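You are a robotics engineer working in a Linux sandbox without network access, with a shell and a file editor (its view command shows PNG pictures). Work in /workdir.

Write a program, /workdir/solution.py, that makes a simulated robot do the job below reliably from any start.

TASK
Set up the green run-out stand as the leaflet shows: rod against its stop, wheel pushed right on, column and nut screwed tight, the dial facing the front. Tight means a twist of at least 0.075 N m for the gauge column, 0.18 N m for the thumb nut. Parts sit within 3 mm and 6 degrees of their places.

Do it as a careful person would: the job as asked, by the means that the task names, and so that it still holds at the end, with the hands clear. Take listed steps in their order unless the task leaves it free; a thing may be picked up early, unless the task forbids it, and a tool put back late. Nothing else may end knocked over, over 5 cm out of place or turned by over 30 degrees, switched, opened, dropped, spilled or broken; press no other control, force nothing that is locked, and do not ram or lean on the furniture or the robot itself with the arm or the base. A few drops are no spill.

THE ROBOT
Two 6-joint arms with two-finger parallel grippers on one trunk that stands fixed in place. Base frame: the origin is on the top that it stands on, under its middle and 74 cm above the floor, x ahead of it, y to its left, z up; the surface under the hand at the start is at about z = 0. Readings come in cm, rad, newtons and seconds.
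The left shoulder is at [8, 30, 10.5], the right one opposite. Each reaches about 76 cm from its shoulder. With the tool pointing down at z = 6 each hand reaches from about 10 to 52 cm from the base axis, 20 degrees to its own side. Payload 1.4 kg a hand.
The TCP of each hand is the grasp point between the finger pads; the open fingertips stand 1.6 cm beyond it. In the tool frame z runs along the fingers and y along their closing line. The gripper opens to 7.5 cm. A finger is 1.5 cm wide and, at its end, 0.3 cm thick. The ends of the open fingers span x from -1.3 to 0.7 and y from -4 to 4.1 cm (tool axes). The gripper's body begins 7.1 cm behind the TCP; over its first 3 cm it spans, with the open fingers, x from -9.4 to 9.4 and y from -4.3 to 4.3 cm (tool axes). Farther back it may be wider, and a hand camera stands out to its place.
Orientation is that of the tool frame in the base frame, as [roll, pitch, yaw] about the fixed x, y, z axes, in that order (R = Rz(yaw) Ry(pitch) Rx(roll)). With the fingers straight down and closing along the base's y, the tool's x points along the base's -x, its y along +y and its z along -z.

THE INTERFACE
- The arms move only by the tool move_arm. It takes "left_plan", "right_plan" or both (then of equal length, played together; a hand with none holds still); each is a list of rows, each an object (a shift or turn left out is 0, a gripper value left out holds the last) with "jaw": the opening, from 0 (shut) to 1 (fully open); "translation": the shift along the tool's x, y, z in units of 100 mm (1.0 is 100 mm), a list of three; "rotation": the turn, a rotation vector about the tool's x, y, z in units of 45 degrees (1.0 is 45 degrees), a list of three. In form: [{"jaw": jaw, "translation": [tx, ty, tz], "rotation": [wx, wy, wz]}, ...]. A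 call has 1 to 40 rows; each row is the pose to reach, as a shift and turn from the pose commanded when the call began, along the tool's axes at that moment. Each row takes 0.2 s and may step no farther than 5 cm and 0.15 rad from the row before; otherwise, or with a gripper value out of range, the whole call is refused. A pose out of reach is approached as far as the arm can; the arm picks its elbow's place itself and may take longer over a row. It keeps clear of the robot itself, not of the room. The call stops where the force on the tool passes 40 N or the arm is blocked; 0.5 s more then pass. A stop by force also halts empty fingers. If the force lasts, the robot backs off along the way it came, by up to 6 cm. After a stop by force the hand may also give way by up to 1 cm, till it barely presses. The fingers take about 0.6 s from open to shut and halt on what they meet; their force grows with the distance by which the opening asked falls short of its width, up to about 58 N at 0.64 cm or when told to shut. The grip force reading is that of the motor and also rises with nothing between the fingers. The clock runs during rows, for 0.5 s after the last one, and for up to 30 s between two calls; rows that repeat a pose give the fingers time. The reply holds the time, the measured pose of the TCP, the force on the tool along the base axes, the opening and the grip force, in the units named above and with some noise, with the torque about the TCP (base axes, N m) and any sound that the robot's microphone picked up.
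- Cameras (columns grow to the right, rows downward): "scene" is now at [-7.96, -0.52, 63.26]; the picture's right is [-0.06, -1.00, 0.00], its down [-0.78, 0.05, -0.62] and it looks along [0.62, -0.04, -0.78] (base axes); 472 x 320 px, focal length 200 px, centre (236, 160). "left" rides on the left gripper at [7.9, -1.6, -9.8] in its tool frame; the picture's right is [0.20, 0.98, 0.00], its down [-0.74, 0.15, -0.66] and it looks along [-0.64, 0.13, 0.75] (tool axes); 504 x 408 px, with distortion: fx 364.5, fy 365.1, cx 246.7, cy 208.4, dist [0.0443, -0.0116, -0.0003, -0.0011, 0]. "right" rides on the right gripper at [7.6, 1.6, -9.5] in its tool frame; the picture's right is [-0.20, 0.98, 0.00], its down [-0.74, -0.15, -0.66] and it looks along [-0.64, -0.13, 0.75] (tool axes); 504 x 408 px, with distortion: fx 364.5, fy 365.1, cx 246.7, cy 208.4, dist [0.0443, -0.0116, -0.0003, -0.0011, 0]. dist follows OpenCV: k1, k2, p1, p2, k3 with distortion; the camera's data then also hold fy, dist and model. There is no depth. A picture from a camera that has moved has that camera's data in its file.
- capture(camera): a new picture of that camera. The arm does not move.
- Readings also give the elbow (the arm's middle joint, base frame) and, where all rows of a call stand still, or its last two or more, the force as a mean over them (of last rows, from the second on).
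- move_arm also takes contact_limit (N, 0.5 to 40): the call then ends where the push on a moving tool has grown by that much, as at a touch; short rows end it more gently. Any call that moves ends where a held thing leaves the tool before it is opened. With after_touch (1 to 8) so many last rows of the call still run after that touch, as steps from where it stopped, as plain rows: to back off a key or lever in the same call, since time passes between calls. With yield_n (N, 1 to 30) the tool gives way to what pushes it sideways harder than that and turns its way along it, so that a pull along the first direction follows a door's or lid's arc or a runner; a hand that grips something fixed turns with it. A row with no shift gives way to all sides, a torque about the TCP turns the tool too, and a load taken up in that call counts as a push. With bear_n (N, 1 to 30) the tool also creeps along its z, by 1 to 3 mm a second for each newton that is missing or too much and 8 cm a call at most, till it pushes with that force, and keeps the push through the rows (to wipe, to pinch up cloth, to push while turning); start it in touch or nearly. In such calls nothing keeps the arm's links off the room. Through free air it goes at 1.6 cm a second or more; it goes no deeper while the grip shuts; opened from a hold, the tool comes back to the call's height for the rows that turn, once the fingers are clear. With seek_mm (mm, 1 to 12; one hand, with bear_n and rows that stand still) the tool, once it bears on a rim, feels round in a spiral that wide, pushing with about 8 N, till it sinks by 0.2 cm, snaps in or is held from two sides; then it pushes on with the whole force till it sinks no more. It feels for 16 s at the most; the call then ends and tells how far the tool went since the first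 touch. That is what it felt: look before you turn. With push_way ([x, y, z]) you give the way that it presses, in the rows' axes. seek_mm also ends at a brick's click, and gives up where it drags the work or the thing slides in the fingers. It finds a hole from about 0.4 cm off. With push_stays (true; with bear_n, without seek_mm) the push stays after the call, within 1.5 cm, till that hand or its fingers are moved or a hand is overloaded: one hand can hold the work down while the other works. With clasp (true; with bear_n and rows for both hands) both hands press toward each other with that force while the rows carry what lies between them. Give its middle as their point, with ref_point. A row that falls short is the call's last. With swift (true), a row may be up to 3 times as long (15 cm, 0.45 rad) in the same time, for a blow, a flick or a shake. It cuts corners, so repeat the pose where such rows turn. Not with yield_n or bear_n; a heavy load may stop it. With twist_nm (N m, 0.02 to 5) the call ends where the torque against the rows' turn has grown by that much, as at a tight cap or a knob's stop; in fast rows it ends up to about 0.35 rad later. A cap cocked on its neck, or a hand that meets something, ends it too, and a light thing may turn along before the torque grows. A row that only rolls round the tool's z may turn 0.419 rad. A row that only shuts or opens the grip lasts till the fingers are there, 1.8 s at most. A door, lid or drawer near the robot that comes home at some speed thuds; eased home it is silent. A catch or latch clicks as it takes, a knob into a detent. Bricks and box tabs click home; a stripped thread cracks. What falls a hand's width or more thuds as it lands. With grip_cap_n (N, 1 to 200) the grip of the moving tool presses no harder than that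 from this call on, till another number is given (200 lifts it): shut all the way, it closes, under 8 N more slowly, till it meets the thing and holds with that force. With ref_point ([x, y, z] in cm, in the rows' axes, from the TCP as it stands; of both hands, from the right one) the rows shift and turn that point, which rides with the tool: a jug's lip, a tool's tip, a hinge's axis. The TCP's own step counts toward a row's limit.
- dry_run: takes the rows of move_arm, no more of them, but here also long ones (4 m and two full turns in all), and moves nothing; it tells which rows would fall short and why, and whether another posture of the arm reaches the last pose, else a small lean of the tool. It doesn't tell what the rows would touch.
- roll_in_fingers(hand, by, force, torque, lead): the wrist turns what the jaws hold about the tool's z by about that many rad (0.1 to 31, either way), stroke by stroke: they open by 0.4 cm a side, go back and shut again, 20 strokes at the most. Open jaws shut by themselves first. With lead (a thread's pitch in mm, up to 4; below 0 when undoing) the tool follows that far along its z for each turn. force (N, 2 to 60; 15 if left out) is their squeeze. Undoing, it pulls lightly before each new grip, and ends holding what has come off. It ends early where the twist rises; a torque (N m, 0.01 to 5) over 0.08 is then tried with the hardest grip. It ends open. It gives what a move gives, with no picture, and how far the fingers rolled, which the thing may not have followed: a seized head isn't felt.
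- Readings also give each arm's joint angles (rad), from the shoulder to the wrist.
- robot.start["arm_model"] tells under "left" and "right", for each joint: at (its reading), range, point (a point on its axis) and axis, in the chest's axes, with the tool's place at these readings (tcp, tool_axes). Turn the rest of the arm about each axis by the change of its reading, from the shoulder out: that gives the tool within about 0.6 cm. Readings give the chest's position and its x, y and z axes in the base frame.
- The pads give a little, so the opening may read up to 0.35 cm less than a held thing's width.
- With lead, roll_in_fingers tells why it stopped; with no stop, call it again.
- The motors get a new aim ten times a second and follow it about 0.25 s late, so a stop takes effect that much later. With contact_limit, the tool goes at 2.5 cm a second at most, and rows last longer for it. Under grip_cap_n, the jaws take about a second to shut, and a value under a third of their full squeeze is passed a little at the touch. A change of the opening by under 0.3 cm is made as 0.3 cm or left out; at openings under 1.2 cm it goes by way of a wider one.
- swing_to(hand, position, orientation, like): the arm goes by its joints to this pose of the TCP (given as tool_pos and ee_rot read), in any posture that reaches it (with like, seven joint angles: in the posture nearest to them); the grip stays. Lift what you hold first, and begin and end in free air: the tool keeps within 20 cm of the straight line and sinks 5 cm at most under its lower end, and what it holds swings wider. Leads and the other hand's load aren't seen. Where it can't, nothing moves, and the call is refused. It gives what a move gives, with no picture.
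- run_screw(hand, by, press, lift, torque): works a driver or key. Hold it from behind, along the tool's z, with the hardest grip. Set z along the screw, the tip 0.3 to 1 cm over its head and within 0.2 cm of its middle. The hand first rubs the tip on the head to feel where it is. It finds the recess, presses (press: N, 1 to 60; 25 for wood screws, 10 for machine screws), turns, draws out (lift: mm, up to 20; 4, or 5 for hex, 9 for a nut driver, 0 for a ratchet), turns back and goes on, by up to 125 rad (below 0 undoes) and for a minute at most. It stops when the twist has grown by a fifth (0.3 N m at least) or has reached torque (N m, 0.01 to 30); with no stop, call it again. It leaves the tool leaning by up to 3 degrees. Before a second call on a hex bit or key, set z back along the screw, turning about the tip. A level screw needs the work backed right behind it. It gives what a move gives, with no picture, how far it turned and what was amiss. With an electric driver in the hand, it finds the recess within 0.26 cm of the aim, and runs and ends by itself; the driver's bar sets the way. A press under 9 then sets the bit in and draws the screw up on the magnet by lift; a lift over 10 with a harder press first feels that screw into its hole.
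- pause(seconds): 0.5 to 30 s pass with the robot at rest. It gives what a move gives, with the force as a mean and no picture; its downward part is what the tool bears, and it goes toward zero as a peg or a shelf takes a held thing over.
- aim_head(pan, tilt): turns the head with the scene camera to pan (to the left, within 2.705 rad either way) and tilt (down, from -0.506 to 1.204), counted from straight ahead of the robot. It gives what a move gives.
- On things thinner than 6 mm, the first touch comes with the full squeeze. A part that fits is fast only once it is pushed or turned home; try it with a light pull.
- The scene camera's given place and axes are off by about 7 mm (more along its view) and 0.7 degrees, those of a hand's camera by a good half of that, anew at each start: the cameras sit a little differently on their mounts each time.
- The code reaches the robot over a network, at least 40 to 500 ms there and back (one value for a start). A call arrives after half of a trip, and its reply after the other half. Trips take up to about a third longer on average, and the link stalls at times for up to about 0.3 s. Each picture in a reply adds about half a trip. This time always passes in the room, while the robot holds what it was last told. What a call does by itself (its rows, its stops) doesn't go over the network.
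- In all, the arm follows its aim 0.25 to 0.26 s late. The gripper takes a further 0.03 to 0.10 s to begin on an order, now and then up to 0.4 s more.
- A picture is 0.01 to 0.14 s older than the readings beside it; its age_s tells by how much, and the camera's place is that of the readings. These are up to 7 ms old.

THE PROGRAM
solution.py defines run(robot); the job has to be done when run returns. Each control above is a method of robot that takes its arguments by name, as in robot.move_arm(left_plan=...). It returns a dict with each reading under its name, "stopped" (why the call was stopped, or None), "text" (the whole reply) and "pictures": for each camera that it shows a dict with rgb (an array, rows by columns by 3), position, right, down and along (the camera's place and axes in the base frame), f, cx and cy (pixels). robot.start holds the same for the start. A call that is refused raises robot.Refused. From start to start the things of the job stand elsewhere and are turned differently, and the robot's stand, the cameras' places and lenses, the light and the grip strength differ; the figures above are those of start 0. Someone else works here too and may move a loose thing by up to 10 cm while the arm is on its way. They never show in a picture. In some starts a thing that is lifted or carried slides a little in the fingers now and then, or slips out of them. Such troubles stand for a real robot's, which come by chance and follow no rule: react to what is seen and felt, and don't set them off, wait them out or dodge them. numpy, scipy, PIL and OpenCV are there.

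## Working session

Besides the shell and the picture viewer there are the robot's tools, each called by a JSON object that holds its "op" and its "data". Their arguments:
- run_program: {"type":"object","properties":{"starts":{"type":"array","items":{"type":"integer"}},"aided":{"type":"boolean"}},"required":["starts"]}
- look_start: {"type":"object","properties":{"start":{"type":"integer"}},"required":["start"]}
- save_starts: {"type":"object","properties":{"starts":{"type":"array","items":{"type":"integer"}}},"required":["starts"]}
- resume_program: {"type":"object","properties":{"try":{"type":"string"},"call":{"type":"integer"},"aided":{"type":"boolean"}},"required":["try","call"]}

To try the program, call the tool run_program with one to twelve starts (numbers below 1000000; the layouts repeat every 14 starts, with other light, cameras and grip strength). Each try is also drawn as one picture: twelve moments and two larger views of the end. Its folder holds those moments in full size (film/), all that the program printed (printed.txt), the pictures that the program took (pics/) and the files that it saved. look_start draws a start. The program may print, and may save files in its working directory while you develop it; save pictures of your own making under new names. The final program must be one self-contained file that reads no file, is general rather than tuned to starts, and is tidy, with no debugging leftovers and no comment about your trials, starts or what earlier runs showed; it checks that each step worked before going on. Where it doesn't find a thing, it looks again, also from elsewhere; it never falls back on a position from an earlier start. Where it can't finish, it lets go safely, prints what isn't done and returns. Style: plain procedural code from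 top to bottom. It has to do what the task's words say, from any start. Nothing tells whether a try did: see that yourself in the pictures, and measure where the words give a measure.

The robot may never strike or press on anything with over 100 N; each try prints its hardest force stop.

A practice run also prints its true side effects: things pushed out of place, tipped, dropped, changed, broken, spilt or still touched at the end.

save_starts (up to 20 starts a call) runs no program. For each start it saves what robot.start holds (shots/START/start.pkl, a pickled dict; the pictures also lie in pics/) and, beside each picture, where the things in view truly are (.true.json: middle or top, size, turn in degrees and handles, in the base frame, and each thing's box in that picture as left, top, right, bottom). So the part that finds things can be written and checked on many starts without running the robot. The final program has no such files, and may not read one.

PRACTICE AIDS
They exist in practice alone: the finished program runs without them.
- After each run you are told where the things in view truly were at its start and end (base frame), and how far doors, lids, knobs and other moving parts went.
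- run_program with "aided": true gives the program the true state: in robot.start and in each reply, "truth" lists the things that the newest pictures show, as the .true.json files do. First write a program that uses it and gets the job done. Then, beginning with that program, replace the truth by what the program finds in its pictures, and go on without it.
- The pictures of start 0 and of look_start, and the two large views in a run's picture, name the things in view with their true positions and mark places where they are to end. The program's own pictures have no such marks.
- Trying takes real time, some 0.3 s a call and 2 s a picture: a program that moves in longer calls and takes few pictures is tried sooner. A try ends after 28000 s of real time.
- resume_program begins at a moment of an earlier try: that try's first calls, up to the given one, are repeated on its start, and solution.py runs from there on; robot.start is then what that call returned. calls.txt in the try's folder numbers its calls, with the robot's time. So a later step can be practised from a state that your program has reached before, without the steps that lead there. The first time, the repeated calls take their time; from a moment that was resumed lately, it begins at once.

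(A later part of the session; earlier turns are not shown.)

```bash
cd /workdir; cat src/s6*.py src/s7*.py
```

```text
# ---------------------------------------------------------------- calibration

# How far an arm's foot, joint zeros and tool may be from what the readings say.
ARM_SPREAD = np.array([2.5, 2.5, 1, 0.02, 0.02, 0.05, 0.05, 0.02, 0.02, 0.06, 0.06, 0.06, 0.5, 0.5, 0.5, 0.005, 0.005, 0.005])
VIEW_SPREAD = np.array([0.05, 0.05, 0.05, 0.0015, 0.0015, 0.0015])


def begin(robot):
    LINK["robot"] = robot
    WHERE.clear()
    for hand in SIDE:
        mount = inv(read_pose(robot.start, hand)) @ read_camera(robot.start["pictures"][hand])
        ARM[hand] = {"given mount": mount, "mount": mount, "first foot": at(-30, 0) @ foot(hand), "views": [], "holds": None,
                     "booked": []}
        set_errors(hand, np.zeros(len(ARM_SPREAD)))
    take_in(robot.start)
    for arm in ARM.values():
        arm["aim"] = arm["q"]


def set_errors(hand, errors):
    """Take on an arm's errors. Its readings are about right for a tool that points down, which gives its true base."""
    arm, down = ARM[hand], np.array([0, 0.45, 1.35, 1.35, np.pi / 2, 0])
    arm.update(errors=errors, foot=arm["first foot"] @ twist(errors[:6]), offset=errors[6:12], tip=twist(errors[12:]))
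    level = arm["first foot"] @ turn(Z, errors[5] - SIDE[hand] * errors[6])
    arm["base"] = at(*(tool_at(hand, down) - level @ chain(hand, down)[-1])[:2, 3]) @ level


def finger_outline(opening):
    """The edges of the fingers that the camera sees against the table."""
    outer = [(0.592, 0.279, 1.603), (0.61, 0.763, -1.207), (0.644, 2.191, -4.7)]
    inner = [(-0.442, 0.013, 1.6), (-1.754, 0.013, 0.163), (-4.943, 0.224, -3.399)]
    pairs = [*zip(outer, outer[1:]), ((0.582, 0.245, 1.6), (0.52, 0.035, 1.6))]
    if opening > 3.5:
        pairs += zip(inner, inner[1:])
    return join(*[line(*apply(flip @ at(0, opening / 2), [0.92 * a + 0.08 * b, 0.08 * a + 0.92 * b]), 0.25)
                  for a, b in np.array(pairs) for flip in (SAME, MIRROR)])


def find_mount(hand, shots):
    """Find from its own fingers how the camera sits on the hand."""
    seen = inv(ARM[hand]["given mount"])
    forms = [finger_outline(shot["arms"][hand][1]) for shot in shots]
    shifts = np.r_[[0 * Z], grid(np.arange(-1.2, 1.21, 0.06), np.arange(-1.2, 1.21, 0.06), np.arange(-1.5, 1.6, 0.3))]
    score = sum(agreement(shot, form, at(*shifts.T) @ seen, blur=1.5)[0] for shot, form in zip(shots, forms))
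    terms = [(shot, form, lambda x: twist(x) @ seen, None) for shot, form in zip(shots, forms)]
    x, _, good, counts = fit(terms, [0.3, 0.3, 0.5] + [0.006] * 3, (5, 4, 3, 2, 2), np.r_[shifts[score.argmax()], 0, 0, 0])
    DEV.say("mount", hand, x, good, counts)  #dev
    if good.sum() > max(0.7 * counts.sum(), 60):
        ARM[hand].update(mount=inv(twist(x) @ seen), mounted=True)


def spot_stand(shots):
    """A rough pose of the stand from the green that the shots show on the table, and its score."""
    xs, ys = np.arange(-35, 40, 0.5), np.arange(-65, 65, 0.5)
    points = grid(xs, ys, [PLATE])
    votes = np.zeros((len(xs), len(ys)), np.float32)
    for shot in shots:
        pixels = project(shot, apply(inv(shot["camera"]), points)).reshape(len(xs), len(ys), 2)
        seen = in_sight(shot, points, screens(shot, tuple(WHERE))).reshape(votes.shape)
        votes += (2 * sample(coloured(shot, "green"), pixels) - 1) * seen
    cells, best = grid(np.arange(-22, 22.1, 0.5), np.arange(-22, 22.1, 0.5), [0]), (0, None)
    for yaw in np.radians(np.arange(-30, 31, 3)):
        x, y, _ = apply(turn(Z, -yaw), cells).T
        pattern = np.select([(abs(x) < 3.5) & (abs(y) < 10), (abs(x - 4) < 8.6) & (abs(y) < 16),
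                             (abs(x - 4) < 13) & (abs(y) < 20)], [-1, 1, -0.3]).reshape(89, 89)
        score = cv2.filter2D(np.clip(votes, -1, 1), -1, pattern.astype(np.float32), borderType=cv2.BORDER_CONSTANT)
        i, j = np.unravel_index(score.argmax(), score.shape)
        if score[i, j] > best[0]:
            best = score[i, j], at(xs[i], ys[j]) @ turn(Z, yaw)
    return best


def sight_stand(shot, rough):
    """Fix a shot's camera on the stand's edges and keep it for the calibration; whether that worked."""
    bodies = screens(shot, ("stand",))
    starts = [inv(shot["camera"])]
    if rough:
        found = spot_stand([shot])[1]
        starts += [] if found is None else [starts[0] @ found]
        green = dict(shot, images={}, colours={}, rgb=np.repeat(150 * coloured(shot, "green")[..., None], 3, 2))
        starts = [start @ twist(fit([(green, STAND_OUTLINE, lambda x: start @ twist(x), bodies)],
                                    [3] * 3 + [0.1] * 3, (20, 14, 10, 6, 4))[0]) for start in starts]
    for start in starts:
        x, information, good, counts = fit([(shot, STAND, lambda x: inv(twist(x)) @ start, bodies)],
                                           [1.5] * 3 + [0.05] * 3, (8, 5, 3, 2, 2))
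        DEV.say("stand", shot["hand"], rough, good, counts, untwist(inv(shot["camera"]) @ inv(start) @ twist(x)))  #dev
        if good[0] > max(120, 0.72 * counts[0]):
            shot.update(camera=inv(start) @ twist(x), sighted=True)
            noise = np.linalg.inv(information + np.eye(6)) + np.diag(VIEW_SPREAD ** 2)
            ARM[shot["hand"]]["views"].append((shot["arms"][shot["hand"]][0], shot["camera"], np.linalg.inv(np.linalg.cholesky(noise))))
            return True
    return False


def calibrate(hand):
    """Fit an arm's errors to the places from which its camera has seen the stand."""
    arm = ARM[hand]
    q, cameras, scales = (np.array(each) for each in zip(*arm["views"]))

    def misses(errors):
        set_errors(hand, errors)
        return (scales @ untwist(inv(cameras) @ tool_at(hand, q) @ arm["mount"])[..., None])[..., 0]

    errors = arm["errors"]
    for attempt in range(6):
        miss = misses(errors)
        weight = np.repeat(1 / (1 + (length(miss) / 6) ** 2 * (attempt > 2)), 6)
        rows = np.array([(misses(errors + step) - miss).ravel() / 1e-5 for step in 1e-5 * np.eye(len(errors))])
        errors = errors - np.linalg.solve(rows * weight @ rows.T + np.diag(ARM_SPREAD ** -2),
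                                          rows @ (weight * miss.ravel()) + errors / ARM_SPREAD ** 2)
    set_errors(hand, errors)
    DEV.say("calibrated", hand, len(q), length(miss).round(1))  #dev


def renew(shots):
    """Give shots that did not show the stand their camera's place by the newest calibration."""
    for shot in shots:
        if not shot.get("sighted"):
            shot["camera"] = tool_at(shot["hand"], shot["arms"][shot["hand"]][0]) @ ARM[shot["hand"]]["mount"]


def find_stand():
    """Raise the arms, look round for the stand and make its frame the room's."""
    WHERE["unknown"] = SAME
    for hand, arm in ARM.items():
        up = np.array([arm["q"][0], 0.0, 1.3, 1.5, np.pi / 2, 0])
        drive(hand, list(joint_path(hand, [arm["q"], arm["q"] - (0, 0.25, 0, 0, 0, 0), up], 4.0)))
        park(hand)
    shots = []
    for attempt in range(3):
        for hand, side in SIDE.items():
            own = []
            for y, opening in ((24, OPEN), (10, 4.5), (-2, NARROW)):
                choices = viewpoints(hand, (2 - 6 * attempt, side * y, 2), 32, 45, 0.68, 17, OPEN)
                for q in sorted(choices, key=lambda q: length(q - ARM[hand]["q"]))[:3]:
                    if travel(hand, q, jaw=opening):
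                        own.append(snap(hand))
                        break
            park(hand)
            if not ARM[hand].get("mounted"):
                find_mount(hand, own)
            shots += own
        renew(shots)
        score, pose = spot_stand(shots)
        DEV.say("spot", score, untwist(pose))  #dev
        if score > 900 and all(arm.get("mounted") for arm in ARM.values()):
            break
    else:
        raise Trouble("the green stand is nowhere to be seen")
    for hand, arm in ARM.items():
        arm["first foot"] = inv(pose) @ arm["first foot"]
        set_errors(hand, arm["errors"])
    WHERE["stand"] = SAME
    renew(shots)
    return shots


def learn_arm(hand, shots):
    """Show the stand to an arm's camera from very different postures."""
    arm, tried = ARM[hand], []
    for attempt in range(24):
        if len(arm["views"]) >= 11:
            break
        choices = viewpoints(hand, [(3, -5, 2), (3, 0, 2), (3, 5, 2)], 22, 50, 0.62, 15.5)
        if not len(choices):
            break
        known = np.array([view[0] for view in arm["views"]] + tried + [arm["q"]])
        novelty = length((choices[:, None] - known) * (2, 2, 2, 2, 1.5, 0.6)).min(1)
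        tried.append(choices[(novelty - 0.12 * length(choices - arm["q"])).argmax()])
        if travel(hand, tried[-1], jaw=NARROW):
            shots.append(snap(hand))
            if (len(arm["views"]) > 2 and sight_stand(shots[-1], False)) or sight_stand(shots[-1], True):
                calibrate(hand)
                renew(shots)
    for shot in shots:
        if shot["hand"] == hand and not shot.get("sighted"):
            sight_stand(shot, False)
    if len(arm["views"]) < 6:
        raise Trouble(f"the {hand} camera cannot make out the stand")
    calibrate(hand)
    renew(shots)


def table_points():
    return grid(np.arange(-31, 33, 3.0), np.arange(-48, 49, 3.0), [1.0])


def covers(shot, points, bodies):
    """Whether a shot shows points of the table from near enough and steeply enough."""
    ways = shot["camera"][:3, 3] - points
    return (length(ways) < 55) & (unit(ways)[:, 2] > 0.45) & in_sight(shot, points, bodies)


def sweep(hand, shots, points, most):
    """Take shots till an arm can add little to the points of the table that two of them show."""
    for _ in range(most):
        wanting = 2 - np.minimum(sum(covers(shot, points, screens(shot, ("unknown",))) * 1 for shot in shots), 2)
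        mine = length(points - ARM[hand]["foot"][:3, 3]) < length(points - ARM[OTHER[hand]]["foot"][:3, 3]) + 10
        wanting = wanting * mine
        if wanting.sum() < 10:
            return
        choices = viewpoints(hand, points[wanting > 0], 28, 48, 0.6, 15.5)
        views = [pretend(hand, q, shots[0]) for q in choices]
        gains = np.array([wanting @ covers(view, points, screens(view, ("unknown",))) for view in views])
        if gains.max(initial=0) < 10:
            return
        if travel(hand, choices[gains.argmax()]):
            shots.append(snap(hand))
            DEV.say("sweep", hand, gains.max(), wanting.sum())  #dev
            if sight_stand(shots[-1], False):
                calibrate(hand)
                renew(shots)


# ---------------------------------------------------------------- finding things

def uncovered(shot, without, border):
    """A small image that is 1 where a shot looks at the table past the robot and all known things but some."""
    height, width = shot["rgb"].shape[:2]
    v, u = grid(np.arange(3, height, 6), np.arange(3, width, 6)).T
    ways = np.c_[(u - shot["cx"]) / shot["f"], (v - shot["cy"]) / shot["fy"], 1 + 0 * u] @ shot["camera"][:3, :3].T
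    eye = shot["camera"][:3, 3]
    free = ~hidden(screens(shot, without), eye, eye + ways * (eye[2] / np.maximum(-ways[:, 2:], 0.2)))
    return cv2.erode(free.reshape(-1, len(range(3, width, 6))).astype(np.float32), np.ones((2 * border + 1,) * 2))


def candidates(name, shots, near, reach):
    """The likeliest places, within reach of a place, of a thing's middle: where all views show its colour."""
    thing = KIND[name]
    xs, ys = (np.arange(max(centre - reach, -limit), min(centre + reach, limit), 0.6) for centre, limit in zip(near, (42, 60)))
    heights = np.unique([round(apply(rest, thing["middle"])[2] + base) for rest in thing["rests"] for base in (0, 2)])
    points = grid(heights, xs, ys)[:, [1, 2, 0]].reshape(-1, len(ys), 3).astype(np.float32)
    flat = ("unknown", name) + (() if thing["colour"] in ("clutter", "pale", "green") else ("stand", "cradle", "board", "arm"))
    votes, voters = np.zeros((2,) + points.shape[:2], np.float32)
    for shot in shots:
        local = apply(inv(shot["camera"]).astype(np.float32), points)
        pixels = project(shot, local)
        weight = sample(uncovered(shot, flat, 2 if thing["colour"] == "clutter" else 1), (pixels - 3) / 6) * framed(shot, local) * np.minimum(35 / length(local), 1) ** 3
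        votes += weight * sample(coloured(shot, thing["colour"]), pixels)
        voters += weight
    size = 4 if thing["colour"] == "pale" else 1
    surround = cv2.GaussianBlur(votes / (voters + 0.01), (0, 0), 8 * size) / (cv2.GaussianBlur(1.0 * (voters > 0), (0, 0), 8 * size) + 0.01)
    heat = votes / (voters + 0.4) * (gaps(furniture((name, "unknown")), points, 0) > (1 if thing["colour"] == "clutter" else -0.3))
    heat = (cv2.GaussianBlur(heat, (0, 0), size) * (1 - 1.8 * surround)).reshape(len(heights), -1)
    points = points.reshape(len(heights), -1, 3)[heat.argmax(0), np.arange(heat.shape[1])]
    heat = heat.max(0)
    DEV.S["heat"] = heat.reshape(len(xs), -1), voters[:len(xs)]  #dev
    while heat.max() > 0.08:
        best = points[heat.argmax()]
        DEV.say("  candidate", name, best, heat.max())  #dev
        yield best
        heat = heat * (length((points - best)[:, :2]) > 6 * thing["step"])


def best_views(name, shots, points, most):
    """The few shots that show some points best and from different sides, each with the solids in its way."""
    offers = []
    for shot in shots:
        way = shot["camera"][:3, 3] - points.mean(0)
        if framed(shot, apply(inv(shot["camera"]), points)).mean() > 0.3 and length(way) < 70:
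            bodies = screens(shot, (name, "unknown"))
            offers.append([in_sight(shot, points, bodies).mean() ** 2 / (length(way) + 10), unit(way), shot, bodies])
    views = []
    while offers and len(views) < most:
        offers.sort(key=lambda offer: offer[0])
        worth, way, shot, bodies = offers.pop()
        if worth < 0.001:
            break
        views.append((shot, bodies))
        for offer in offers:
            offer[0] *= min(0.5 + length(offer[1] - way), 1)
    return views


def match(name, views, poses, blur):
    """How well a thing's edges match some views, at each of many poses close to the first."""
    form = KIND[name]["form"]
    scores, counts = zip(*[agreement(shot, form, inv(shot["camera"]) @ poses, bodies, blur) for shot, bodies in views])
    return np.dot(counts, scores) / (sum(counts) + 0.15 * len(form["points"]))


def likeness(name, views, pose, summed=False):
    """How well a thing at a pose explains some views by its edges and colours: on average, or summed over the edges."""
    thing, scores, counts, matches = KIND[name], [], [], []
    for shot, bodies in views:
        local = inv(shot["camera"]) @ pose
        score, count = agreement(shot, thing["form"], at(*grid([0, -0.07, 0.07], [0, -0.07, 0.07]).T) @ local, bodies)
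        scores.append(score.max())
        counts.append(count)
        for colour, points, way in thing["skin"]:
            seen = in_sight(shot, apply(pose, points), bodies) & ((inv(local)[:3, 3] - points) @ way >= 0)
            matches += list(sample(coloured(shot, colour), project(shot, apply(local, points))[None])[0, seen])
    edge = np.dot(scores, counts) - 0.15 * sum(counts) if summed else np.dot(scores, counts) / (sum(counts) + 0.15 * len(thing["form"]["points"]))
    edge *= 1 - min(max(-0.6 - apply(pose, thing["hull"])[:, 2].min(), 0) / 4, 0.5)
    return edge * min(1, 0.2 + (np.mean(matches) if matches else 0.8))


def refine(name, views, pose, spread=0.4):
    """Fit a resting thing's pose to some views: first by trying many small moves, then on the nearest edges."""
    thing = KIND[name]
    points = apply(pose, thing["hull"])
    centre = at(*points.mean(0))
    along = np.linalg.svd(points[:, :2] - centre[:2, 3], full_matrices=False)[2][0]
    radius = length(points[:, :2] - centre[:2, 3]).max()
    for size, blur in ((spread, 2), (0.2, 1), (0.08, 1)):
        steps = RANDOM.normal(0, size, (500, 6)) * (1, 1, 0.3, thing["wobble"], thing["wobble"], min(1 / radius, 0.3))
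        steps[:250] *= 0.2
        steps[:250, :2] += np.outer(RANDOM.uniform(-1, 1, 250), along) * size * radius
        steps[0] = 0
        poses = centre @ twist(steps) @ inv(centre) @ pose
        pose = poses[match(name, views, poses, blur).argmax()]

    def moved(x):
        return centre @ twist(x) @ inv(centre) @ pose

    terms = [(shot, thing["form"], lambda x, seen=inv(shot["camera"]): seen @ moved(x), bodies) for shot, bodies in views]
    return moved(fit(terms, [0.3, 0.3, 0.2, thing["wobble"], thing["wobble"], 0.1], (5, 3, 2) if thing["wobble"] > 0.1 else (3, 2))[0])


def guesses(name, views, place):
    """The poses of a thing with its middle near a place whose edges match best, lying in any of its ways."""
    thing, found = KIND[name], []
    step = thing["step"]
    beside = gaps(furniture((name, "unknown")), place[None] * (1, 1, 0) + Z, 0)[0] < 2
    raised = name == "dial" or (beside and name not in FIXTURES)
    cells = step * np.array([0, -1, 1, -2, 2, -3, 3, -4, 4])
    shifts = at(*grid(cells, cells, [2.2, 1.1, 0] if raised else [0]).T)
    for rest in thing["rests"]:
        rest = at(*-apply(rest, thing["middle"])[:2]) @ rest
        yaws = around(int(2 * np.pi * np.percentile(length(apply(rest, thing["hull"])[:, :2]), 70) / (1.6 * step)))
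        if length(apply(rest, thing["hull"]).std(0)[:2] @ [[1], [-1]]) < 0.03 and abs(rest[2, 2]) > 0.99:
            yaws = yaws[:1]
        for yaw in yaws[np.cos(yaws) > (0.9 if name == "leaflet" else -2)]:
            poses = shifts @ at(*place[:2]) @ turn(Z, yaw) @ rest
            scores = match(name, views, poses, round(5 * step))
            found.append((scores.max(), poses[scores.argmax()]))
    return [pose for _, pose in sorted(found, key=lambda each: -each[0])[:4]]


def identify(name, shots, poses, spread=0.4):
    """The best fit of a thing from some rough poses, and its likeness."""
    thing = KIND[name]
    views = best_views(name, shots, apply(poses[0], thing["hull"][::len(thing["hull"]) // 40 + 1]), 5)
    if not views:
        return 0, poses[0]
    poses = [refine(name, views, pose, spread) for pose in poses]
    pose = max(poses, key=lambda pose: likeness(name, views, pose))
    for _ in range(2 if len(thing["twins"]) else 0):
        twins = sorted(pose @ np.array(thing["twins"]), key=lambda twin: -likeness(name, views, twin, True))[:2]
        pose = max([pose] + [refine(name, views, twin) for twin in twins], key=lambda pose: likeness(name, views, pose, True))
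    return likeness(name, views, pose), pose


def detect(name, shots, near=(0, 0), reach=100, most=8):
    """The best match of a thing in some shots, and its likeness."""
    holder, seat = HOMES.get(name, (None, None))
    best = identify(name, shots, [WHERE[holder] @ seat]) if holder in WHERE else (0, None)
    for _, place in zip(range(most), candidates(name, shots, near, reach)):
        if best[0] > KIND[name]["sure"]:
            break
        views = best_views(name, shots, place + 1.5 * BALL_SIDES * (1, 1, 0.3) + 0.5 * Z, 4)
        if views:
            found = identify(name, shots, guesses(name, views, place))
            DEV.say("   match", found[0], untwist(found[1]))  #dev
            best = max(best, found, key=lambda each: each[0])
    return best
```

```bash
cd /workdir; cat src/s8a*.py src/s9*.py dev/devtools.py build.py dev/pl.py
```

```text
# ---------------------------------------------------------------- planning grips
# A grip is the pose of a part in the tool's frame.

SPINS = turn(Z, around(24))
CORNERS = [(0.59, 0, 1.6), (-0.45, 0, 1.6), (-9.4, 0, -5.2), (10.7, 0, -8.6)]  # of the fingers and the camera
SPARE, STAND_OFF = 1.4, 4.5  # how much wider than a part the fingers open, and from how far they close in


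def part(name, pinches, alike, seat, depth, on="stand", screwed=0.0):
    """How a part is handled.

    A pinch is a point, the axis along which the fingers close on it, the width there and a cost. The poses
    in alike make no difference. The part sinks by depth onto its seat, a pose in the frame of what it sits on.
    """
    grips, widths, costs = [], [], []
    for point, axis, width, cost in pinches:
        across = Y if axis[0] else X
        centre = frame(np.array([np.cross(axis, across), axis, across]).T, point)
        for flip in (SAME, turn(Z, np.pi))[:1 if len(alike) >= len(SPINS) else 2]:
            for x, z, shallow in ((0, 1.3, 1.1), (-0.05, 1.15, 0.7), (-0.1, 0.95, 0.4), (-0.2, 0.55, 0.15), (-0.3, -0.1, 0)):
                grips += list(at(x, 0, z) @ turn(Y, around(36)) @ flip @ inv(centre))
                widths += [width] * 36
                costs += [cost + shallow] * 36
    grips, widths, costs = np.array(grips), np.array(widths), np.array(costs)
    palm = np.r_[LINK_BALLS[6], LINK_BALLS[6] @ MIRROR]
    fingers = gaps(KIND[name]["form"], apply(inv(grips), finger_balls(widths)), FINGER_BALLS[:, 3]).min(1)
    free = (fingers > -0.1) & (gaps(KIND[name]["form"], apply(inv(grips), palm[:, :3]), palm[:, 3]).min(1) > 0.5)
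    return {"grips": grips[free], "widths": widths[free], "costs": costs[free], "alike": np.array(alike),
            "seat": seat, "depth": depth, "on": on, "screwed": screwed}


def either_end(height):
    return np.r_[SPINS, SPINS @ at(0, 0, height) @ FLIP]


VEE_PINCHES = [((0, 0, 2), Y, 2.6, 0), ((0, 0, 2.4), X, 5.6, 0.4)]
PART = {name: part(name, *details) for name, details in {
    "vee": (VEE_PINCHES, SPINS[::12], at(0, 7, PLATE), 0.92),
    "second vee": (VEE_PINCHES, SPINS[::12], at(0, -7, PLATE), 0.92),
    "stop": ([((0, 0, 3.2), Y, 1.58, 0), ((0, 0, 4.2), Y, 1.58, 0.2)], SPINS, at(0, 13.35, 2.23), 1.5),
    "rod": ([((0, 0, z), Y, 1.2, abs(z - 11.3) / 2) for z in (11.3, 10, 12.6)], SPINS, at(0, 12.55, 5.85) @ UPRIGHT, 1.6),
    "wheel": ([((0, 0, 0), Y, 4, 0)], either_end(0), at(0, 0, 22.4), 2.5, "rod"),
    "column": ([((0, 0, z), Y, 1.2, z / 20) for z in (3.2, 4.6, 5.6, 6.4, 7.2)] + [((0, 0, 1.1), Y, 2.6, 0.2)],
               SPINS, at(7, 0, PLATE), 1.22, "stand", 0.075),
    "sleeve": ([((0, 0, 2.5), Y, 2.56, 0), ((0, 0, 3.9), Y, 2.56, 0.1), ((0, 0, 1.1), Y, 2.56, 0.1)],
               either_end(5), at(7, 0, 4.23), 8.2),
    "arm": ([((x, 0, 0.7), Y, 2.2, abs(x + 1) / 4) for x in (-1, -3.2, 1.5)] + [((-1.5, 0, 0.7), Z, 1.4, 0)],
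            [SAME, at(0, 0, 1.4) @ FLIP], at(7, 0, 9.23), 3.2),
    "nut": ([((0, 0, 0.8), Y, 2.8, 0), ((0, 0, 0.8), Z, 1.6, 0)], either_end(1.6), at(7, 0, 10.63), 1.8, "stand", 0.18),
    "dial": ([((0, 0, 0), apply(turn(X, angle), Y), 5.25, abs(angle) / 2) for angle in (-0.9, -0.45, 0, 0.45, 0.9)]
             + [((0, y, z), X, 2, 0.1) for y, z in ((0, 0.8), (1.2, 0), (-1.2, 0))] + [((0, 0, -4), Y, 0.78, 2.5)], [SAME], at(-7, 0, 4.4), 4.6, "arm"),
}.items()}
DONE = []  # the parts that are in place


def goal_of(name):
    """Where a part belongs, and the direction from which it goes there."""
    pose = WHERE[PART[name]["on"]] @ PART[name]["seat"]
    if name == "dial":
        pose = at(pose[0, 3], pose[1, 3], PART["arm"]["seat"][2, 3] + PART[name]["seat"][2, 3])
    return pose, pose[:3, 2] if name == "wheel" else Z


def options(hand, name, poses, lift, costs, grips=None, without=(), most=500):
    """Add to the costs of grips that of holding a part at the best of some poses; gives the tool's poses too.

    The hand has to come and go along its fingers, and to move with the part by lift.
    """
    grips, widths = grips or (PART[name]["grips"], PART[name]["widths"])
    openings = np.minimum(widths + SPARE, OPEN)
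    grip = np.repeat(np.nonzero(np.isfinite(costs))[0], len(poses))
    tools = np.resize(poses, (len(grip), 4, 4)) @ inv(grips)[grip]
    lowest = apply(tools, CORNERS)[..., 2] - abs(tools[:, 2, 1:2]) * (openings[grip, None] / 2 + (0.3, 0.3, 2.4, 0))
    keep = (lowest.min(1) > 0.05) & (tools[:, 2, 2] < 0.3)
    grip, tools, free, postures = grip[keep], tools[keep], np.ones(keep.sum()), np.zeros((keep.sum(), 0, 6))
    for up, back in ((0, 0), (1, 0), (0, 1), (0.5, 0), (0, 0.5)):
        q = joints_for(hand, at(*up * lift) @ tools @ at(0, 0, -back * STAND_OFF))
        free = np.minimum(free, leeway(hand, q))
        grip, tools, postures, free = (each[free > 0.04] for each in (grip, tools, np.concatenate([postures, q[:, None]], 1), free))
    cost = costs[grip] + 0.1 / free + 1.2 * (1 + tools[:, 2, 2]) + (length(tools[:, :2, 3] - ARM[hand]["base"][:2, 3]) / 58) ** 4
    best = np.argsort(cost + RANDOM.uniform(0, 3, len(cost)))[:most]
    room, bodies = np.full(len(best), 3.0), furniture((name, *without))
    for stage in range(5):
        if len(best):
            room = np.minimum(room, clearance(hand, postures[best, stage], openings[grip[best]], bodies, shun=False))
            best, room = best[room > 0.08], room[room > 0.08]
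    cost[best] += 0.3 / (room + 0.1)
    best = best[np.argsort(-cost[best])]
    totals, chosen = np.full(len(grips), np.inf), np.tile(SAME, (len(grips), 1, 1))
    totals[grip[best]], chosen[grip[best]] = cost[best], tools[best]
    return totals, chosen


def seat_options(hand, name, costs, grips=None, without=()):
    """The options for putting a part in its place. The dial may go in turned, and screws want room to turn."""
    goal, way = goal_of(name)
    lift = way * (PART[name]["depth"] + 1.5)
    totals, tools = options(hand, name, goal @ PART[name]["alike"], lift, costs, grips, without)
    if name == "dial":
        turned, others = options(hand, name, goal @ SPINS, lift, costs + 2, grips, without)
        totals, tools = np.minimum(totals, turned), np.where((totals < turned)[:, None, None], tools, others)
    if PART[name]["screwed"]:
        spins = (leeway(hand, joints_for(hand, goal @ SPINS @ inv(goal) @ tools[:, None])) > 0.04).sum(1)
        totals = totals + 12 * (1 + tools[:, 2, 2]) + 12 / (spins + 0.1) - 1.5
    return totals, tools


STEADY = {"vee": (0, 1), "second vee": (0, 1), "stop": (1,), "rod": (0,), "wheel": (1,), "column": (0, 0, 1), "sleeve": (0,),
          "arm": (0, 1), "nut": (0,), "dial": (0, 1)}  # the rests in which a part may be left
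LIFT = 3.5 * Z


def free_places(name, count):
    """Poses in which a part can be put down for a while, well away from all else and mostly between the arms."""
    thing, middle = KIND[name], (ARM["left"]["base"] + ARM["right"]["base"])[:2, 3] / 2
    spots = np.r_[RANDOM.uniform((8, -18), (26, 18), (4 * count, 2)), RANDOM.uniform((8, -45), (40, 45), (6 * count, 2))]
    rests = np.array(thing["rests"])[RANDOM.choice(STEADY[name], len(spots))]
    poses = at(*(middle + RANDOM.permutation(spots)).T) @ turn(Z, RANDOM.uniform(0, 2 * np.pi, len(spots))) @ rests
    points = thing["hull"][::len(thing["hull"]) // 30 + 1]
    room = gaps(furniture((name,)), apply(poses, points), 0, 4.5).min(1)
    poses = poses[np.argsort(-room, kind="stable")[:min(count, (room > 3).sum())]]
    if name == "column":
        ledges = at(*grid([6.5, 9], [-13, -10.5, 10.5, 13], [PLATE]).T)
        poses = np.r_[poses, ledges[gaps(furniture((name, "stand")), apply(ledges, points), 0).min(1) > 2]]
    return poses


def rested(name, pose):
    """A pose set right in the rest that it is near, if it is near one on the table."""
    middle = KIND[name]["middle"]
    for rest in KIND[name]["rests"]:
        offset = pose @ inv(rest)
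        level = turn(Z, np.arctan2(offset[1, 0], offset[0, 0])) @ rest
        shift = apply(pose, middle) - apply(level, middle)
        if offset[2, 2] > np.cos(0.07) and abs(shift[2]) < 0.45:
            return at(*shift[:2]) @ level
    return pose


def likest(name, pose, other):
    """Of the poses that make no difference to a part, the one nearest to another."""
    poses = pose @ PART[name]["alike"]
    pose = poses[length(untwist(inv(poses) @ other)[:, 3:]).argmin()]
    return pose @ turn(Z, untwist(inv(pose) @ other)[5] * (len(poses) >= len(SPINS)))


def misfit(name, pose, other):
    """By how many cm and rad two poses of a part differ."""
    pose = likest(name, pose, other)
    middle = KIND[name]["hull"].mean(0)
    return length(apply(pose, middle) - apply(other, middle)), length(untwist(inv(pose) @ other)[3:])


def cheapest(hand, costs, tools, place=None, extra=0):
    best = costs.argmin()
    return {"cost": costs[best] + extra, "hand": hand, "grip": best, "tool": tools[best], "place": place}


def plan(name, aside=False, without=()):
    """The cheapest way to move a part on: its cost, the hand, the grip, the tool's pose and a place on the table.

    Without a place the part goes straight to its seat; else it is put down there to be gripped anew.
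    """
    costs, alike = PART[name]["costs"], PART[name]["alike"]
    picks = {hand: options(hand, name, rested(name, WHERE[name]) @ alike, LIFT, costs, without=without, most=1200) for hand in SIDE}
    plans = [cheapest(hand, seat_options(hand, name, totals, without=without)[0], tools, extra=np.inf if aside else 0)
             for hand, (totals, tools) in picks.items()]
    if min(each["cost"] for each in plans) > 5.5:
        seats = {hand: seat_options(hand, name, costs, without=without)[0] for hand in SIDE}
        for place in free_places(name, 24):
            after = min(options(hand, name, place @ alike, LIFT, seats[hand], None, without, 40)[0].min() for hand in SIDE)
            plans += [cheapest(hand, options(hand, name, place @ alike, 2 * Z, totals, None, without, 40)[0], tools, place,
                               min(after, 12 + length(place[:2, 3]) / 10) + 1) for hand, (totals, tools) in picks.items()]
    return min(plans, key=lambda each: each["cost"])
def run(robot):
    robot = DEV.start(robot, globals())  #dev
    begin(robot)
    shots = find_stand()
    for hand in SIDE:
        learn_arm(hand, shots)
        sweep(hand, shots, table_points(), 10)
        park(hand)
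    DEV.keep("survey", shots=shots)  #dev
import sys, os, pickle, time, numpy as np, cv2
np.set_printoptions(precision=3,suppress=True,linewidth=200)
G={}; S=dict(calls=0,t=0,pics=0,truth={},log=None)
SHORT={'dowelled vee block':'vee','end stop':'stop','test rod':'rod','turning wheel':'wheel','height sleeve':'sleeve','gauge arm':'arm','dial gauge':'dial','gauge column':'column','thumb nut':'nut','cradle board':'cradle','gauge board':'board','leaflet':'leaflet'}
def base(ARM):
    l,r=(ARM[h]['foot'][:3,3] for h in ('left','right')); y=l-r; y[2]=0; y/=np.linalg.norm(y); x=np.cross(y,[0,0,1]); B=np.eye(4); B[:3,0]=x; B[:3,1]=y; B[:2,3]=((l+r)/2-6*x)[:2]; return B
def true_box(t,B):
    a=np.radians(t['yaw']); M=np.eye(4); M[:2,:2]=[[np.cos(a),-np.sin(a)],[np.sin(a),np.cos(a)]]; M[:3,3]=t['centre']; return B@M
def say(*a):
    print(f"[{S['calls']} {S['t']:.0f}s cpu{time.process_time():.0f}]",*[round(float(x),3) if isinstance(x,(float,np.floating)) else x for x in a],file=S['log'] or sys.stdout,flush=True)
class Proxy:
    def __init__(s,r): s._r=r; s.start=r.start; s.Refused=r.Refused; note(r.start)
    def __getattr__(s,k):
        f=getattr(s._r,k)
        def call(**kw):
            r=f(**kw); S['calls']+=1; note(r); return r
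        return call
def note(r):
    S['t']=r.get('time',S['t']); S['reply']={k:v for k,v in r.items() if k!='pictures'}
    vees=[]
    for t in r.get('truth') or []:
        k=SHORT.get(t['name'],t['name'])
        if k=='vee': vees.append(t)
        else: S['truth'][k]=t
    d=lambda t,k: np.linalg.norm(np.subtract(t['centre'],S['truth'][k]['centre'])) if k in S['truth'] else 8
    if len(vees)==2: S['truth']['vee'],S['truth']['vee2']=vees
    elif vees: S['truth'][min(('vee','vee2'),key=lambda k:d(vees[0],k))]=vees[0]
    if r.get('truth'): S['now']=r['truth']
def start(robot,g):
    G.update(g); S['log']=open('log.txt','w'); return Proxy(robot)
def shot(s):
    S['pics']+=1; s['n']=S['calls']; s['truth']=S.get('now')
    os.makedirs('shots',exist_ok=True)
    pickle.dump(({k:v for k,v in s.items() if k!='images'},dict(G['WHERE']),slim()),open(f"shots/{S['calls']:04d}.pkl",'wb'))
def slim(): return {h:{k:v for k,v in a.items() if k!='views'} for h,a in G['ARM'].items()}
def moved(h,path,r):
    A=G['ARM'][h]; t=G['tool'](h); m=G['untwist'](G['inv'](t)@G['tool_at'](h,path[-1])); extra=[l for l in r['text'].split('\n') if not l.startswith(('time','left_','right_','chest','head','left joints','right joints'))]
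    say(' mv',h[0],len(path),t[:3,3].round(2),'lag',(t[:3,:3]@m[:3]).round(2),(t[:3,:3]@m[3:]),'F',A['force'],'T',A['torque'],'w',A['opening'],r[h+'_gripper_force'],r['stopped'] or '',*extra)
def keep(tag,**kw):
    for s in kw.get('shots',[]): s['images']={}
    pickle.dump(dict(kw,ARM=G['ARM'],WHERE=G['WHERE'],calls=S['calls'],truth=S['truth']),open(tag+'.pkl','wb')); say('kept',tag)

def load(path):
    D=pickle.load(open('/workdir/runs/'+path+'.pkl','rb')); G['ARM'].update(D['ARM']); [a.setdefault('booked',[]) for a in G['ARM'].values()]; [G['set_errors'](h,a['errors']) for h,a in G['ARM'].items()]; G['WHERE'].clear(); G['WHERE'].update(D['WHERE']); S['calls']=D['calls']; S['truth']=dict(D['truth'],**S['truth']); return D
import glob,sys,re
files=sorted(glob.glob('/workdir/src/s*.py'))
for a in sys.argv[1:]:
    if a.endswith('.py'): files.append(a)
src=''.join(open(f).read() for f in files)
if 'final' in sys.argv:
    src=''.join(l for l in src.splitlines(True) if not l.rstrip().endswith('#dev'))
    assert 'DEV' not in src
else:
    src=src.replace('import cv2\n','import sys; sys.path.insert(0,"/workdir/dev"); import devtools as DEV\nimport cv2\n',1)
out='/workdir/lib.py' if 'lib' in sys.argv else '/workdir/solution.py'
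open(out,'w').write(src); compile(src,'solution.py','exec'); print(len(src.splitlines()),'lines')
if 'lib' not in sys.argv and 'final' not in sys.argv: open('/workdir/lib.py','w').write(src)
from data import *; import time
DEV.say=lambda *a:None
only=[a for a in sys.argv[1:] if a in S.PART]
for n in [int(a) for a in sys.argv[1:] if a.isdigit()]:
    D=load(n,'survey'); S.WHERE.update(pickle.load(open(f'/workdir/tmp/det{n}.pkl','rb'))); out=[]
    t=time.process_time()
    for name in S.PART:
        if not only or name in only:
            o=f'{name[:3]}:'
            for k in range(3):
                c,h,g,T,pl=S.plan(name).values()
                if c>999: o+='NONE'; break
                o+=f"{h[0]}{c:.1f}/{np.degrees(np.arccos(-T[2,2])):.0f}"
                if pl is None:
                    cc,TT=S.seat_options(h,name,np.zeros(1),(S.PART[name]['grips'][[g]],S.PART[name]['widths'][[g]])); o+=f">{np.degrees(np.arccos(-TT[0,2,2])):.0f}"; break
                S.WHERE[name]=pl; o+='+'
            out.append(o)
        S.WHERE[name]=S.goal_of(name)[0]
    print(n,' '.join(out),f'{time.process_time()-t:.0f}s',flush=True)
```

View /workdir/start0/pics/000_scene.png

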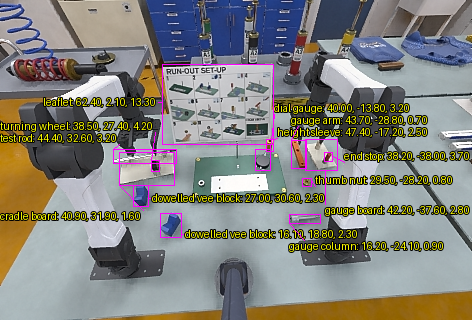

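```bash
cd /workdir; cat dev/data.py; cat tmp/sh.py; cat dev/det.py; cat dev/main_x2.py; ls runs tmp dev; cat runs/009_start0/printed.txt | cut -c1-300 | head -30; ls runs/009_start0
```

```text
import sys,glob,pickle,numpy as np,cv2
sys.path.insert(0,'/workdir'); sys.path.insert(0,'/workdir/dev'); import lib as S, devtools as DEV
def folder(n): return [d for d in glob.glob(f'/workdir/runs/0[01][019]_start{n}') if glob.glob(d+'/close.pkl')][0]
def load(n,what='close'):
    D=pickle.load(open(f'{folder(n)}/{what}.pkl','rb')); S.ARM.clear(); S.ARM.update(D['ARM']); [a.setdefault('booked',[]) for a in S.ARM.values()]; [S.set_errors(h,a['errors']) for h,a in S.ARM.items()]; S.WHERE.clear(); S.WHERE['stand']=S.SAME; S.RECENT.clear()
    D['truth']=pickle.load(open(f'{folder(n)}/close.pkl','rb'))['truth'] if what!='close' else D['truth']
    D['B']=DEV.base(S.ARM); return D
def crop(s,p,half,sc,forms=()):
    u,v=S.project(s,S.apply(S.inv(s['camera']),p)); u,v=round(u),round(v)
    im=cv2.resize(cv2.getRectSubPix(s['rgb'],(2*half,2*half),(u-.5,v-.5))[:,:,::-1],None,fx=sc,fy=sc,interpolation=cv2.INTER_CUBIC).copy()
    for f,M,*b in forms:
        for q in S.outline(s,f,S.inv(s['camera'])@M,*b)[1]: cv2.circle(im,tuple(int(x) for x in ((q-(u-half,v-half)+.5)*sc-.5)*8),5,(0,0,255),-1,cv2.LINE_AA,3)
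    return im[::-1,::-1].copy()
def sheet(ims,cols,fn='/workdir/tmp/a.png'):
    ims=list(ims)
    while len(ims)%cols: ims.append(ims[0]*0)
    cv2.imwrite(fn,np.vstack([np.hstack(ims[i:i+cols]) for i in range(0,len(ims),cols)]))
import sys,pickle,cv2,numpy as np,glob,os
# sh.py run scale cols [-o] [-c x0,y0,x1,y1] n...   (-o: overlay known things)
sys.path.insert(0,'/workdir'); import lib as S
a=sys.argv[1:]; run=a.pop(0); sc=float(a.pop(0)); cols=int(a.pop(0)); ov='-o' in a; a=[x for x in a if x!='-o']; cr=None
if '-c' in a: i=a.index('-c'); cr=a[i+1]; del a[i:i+2]
d=glob.glob(f'/workdir/runs/{run}*')[0]; ns=sorted(int(os.path.basename(f)[:4]) for f in glob.glob(d+'/shots/*.pkl')); L=[]
for x in a:
    if '-' in x: lo,hi=map(int,x.split('-')); L+=[n for n in ns if lo<=n<=hi]
    else: L.append(int(x))
ims=[]
for n in L:
    s,W,A=pickle.load(open(f'{d}/shots/{n:04d}.pkl','rb')); s['images']={}; S.ARM.update(A); S.WHERE.clear(); S.WHERE.update(W)
    im=cv2.resize(s['rgb'][:,:,::-1],None,fx=sc,fy=sc,interpolation=cv2.INTER_CUBIC if sc>=1 else cv2.INTER_AREA)
    if ov:
        for k,M in W.items():
            for p in S.outline(s,S.KIND[k]['form'],S.inv(s['camera'])@M,S.screens(s,(k,)))[1]: cv2.circle(im,tuple(int(x) for x in ((p+.5)*sc-.5)*8),4,(0,0,255),-1,cv2.LINE_AA,3)
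    im=im[::-1,::-1].copy()
    if cr and cr[0].isdigit(): x0,y0,x1,y1=(int(int(v)*sc) for v in cr.split(',')); im=im[y0:y1,x0:x1].copy()
    elif cr:
        k,half=cr.split(','); half=int(int(half)*sc); u,v=S.project(s,S.apply(S.inv(s['camera'])@W[k],S.KIND[k]['middle'])); im=cv2.getRectSubPix(im,(2*half,2*half),(round((503-u)*sc)+.5,round((407-v)*sc)+.5))
    cv2.putText(im,f"{n}{s['hand'][0]}",(3,14),0,0.5,(0,0,255),1); ims.append(im)
while len(ims)%cols: ims.append(ims[0]*0)
cv2.imwrite('/workdir/tmp/a.png',np.vstack([np.hstack(ims[i:i+cols]) for i in range(0,len(ims),cols)])); print(L)
from data import *; import time
NAMES=['leaflet','cradle','board','vee','second vee','stop','wheel','rod','sleeve','nut','dial','arm','column']
def centre(name,M):
    h=S.KIND[name]['hull']; 
    if name=='leaflet': return S.apply(M,(9.65,0,13.3))
    return S.apply(M,(h.min(0)+h.max(0))/2)
if __name__=='__main__':
  if '-v' not in sys.argv: DEV.say=lambda *a:None
  only=[a for a in sys.argv[1:] if a in NAMES]; LOG=[]; ident=S.identify
  def spy(*a,**k): r=ident(*a,**k); LOG.append(r); return r
  S.identify=spy
  for n in [int(a) for a in sys.argv[1:] if a.isdigit()]:
    D=load(n,'survey'); out=[]; t=time.process_time()
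    if only: S.WHERE.update(pickle.load(open(f'/workdir/tmp/det{n}.pkl','rb')))
    for name in only or NAMES:
        S.WHERE.pop(name,0); LOG.clear(); sc,M=S.detect(name,D['shots']); 
        if M is None: out.append(f'{name}:NONE'); continue
        T=[DEV.true_box(D['truth'][k],D['B'])[:3,3] for k in (('vee','vee2') if 'vee' in name else (name,)) if k in D['truth']]
        err=lambda M:min([S.length(centre(name,M)-t_) for t_ in T],default=-1); e=err(M); bad=max([l for l,P in LOG if err(P)>5],default=0)
        out.append(f"{name[:3]} {sc*100:.0f}"+(f"({bad*100:.0f})" if bad else '')+(f"!!{e:.0f}" if e>4 else ''))
        if e<5: S.WHERE[name]=M
    print(n,' '.join(out),f'{time.process_time()-t:.0f}s',flush=True); pickle.dump(dict(S.WHERE),open(f'/workdir/tmp/det{n}.pkl','wb'))

def run(robot):
    robot = DEV.start(robot, globals()); LINK['robot'] = robot
    DEV.load('009_start0/survey')
    import pickle
    WHERE.pop('leaflet'); WHERE.update(pickle.load(open('/workdir/tmp/det0.pkl', 'rb')))
    out = []
    for h, P in (('left', at(0, 7, 8) @ turn(Z, -0.5) @ DOWN), ('right', at(0, 7, 8) @ turn(Z, 0.9) @ turn(Y, -0.4) @ DOWN)):
        travel(h, joints_for(h, P)); settle(h, P, 0.1)
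        q0 = ARM[h]['aim'].copy(); log = []
        sg = np.array([1, 1, -1, 1, 1, 1]) * np.array([1, 1, 1, 2, 2, 3])
        for a in list(range(0, 12)) + list(range(12, -12, -1)) + list(range(-12, 13)):
            r = drive(h, [q0 + 0.001 * a * sg] * 2, pressing=True)
            log.append((0.001 * a * sg, ARM[h]['q'] - q0, np.array(r[h + '_joint angles']), ARM[h]['force']))
        out.append(log); park(h)
    pickle.dump(out, open('fr.pkl', 'wb'))
dev:
__pycache__
ba.py
data.py
det.py
devtools.py
err3.py
err4.py
err5.py
errmodel.py
errmodel2.py
fingba.py
harness.py
kin.py
main_close.py
main_x1.py
main_x2.py
parts0.py
pl.py
standba.py
trackall.py
truestand.py
vis.py

runs:
002_start1
003_start0
004_start0
004_start6
005_start12
005_start7
006_start0
006_start1
006_start11
006_start6
006_start8
007_start0
008_start0
008_start12
008_start4
009_start0
009_start1
009_start2
009_start3
010_start4
010_start5
010_start6
010_start7
010_start8
011_start10
011_start11
011_start12
011_start13
011_start9
012_start0
013_start0
014_start0
015_start0

tmp:
B.pkl
a.png
b.png
ba_arm.png
ba_board.png
ba_column.png
ba_cradle.png
ba_dial.png
ba_nut.png
ba_rod.png
ba_sleeve.png
ba_stop.png
ba_vee.png
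ba_wheel.png
cal.pkl
cl.py
crop.py
det0.pkl
det1.pkl
det10.pkl
det11.pkl
det12.pkl
det13.pkl
det2.pkl
det3.pkl
det4.pkl
det5.pkl
det6.pkl
det7.pkl
det8.pkl
det9.pkl
dv.py
fing.pkl
fing.py
fing2.py
fo.py
leaf.py
leaf0.png
leaf1.png
m0.png
m1.png
m2.png
m3.png
mm.py
mont.py
o1
o2
ov.py
sh.py
sm.py
stand.pkl
t.py
calls.txt
close.pkl
film
film.png
log.txt
pics
printed.txt
shots
solution.py
survey.pkl
```

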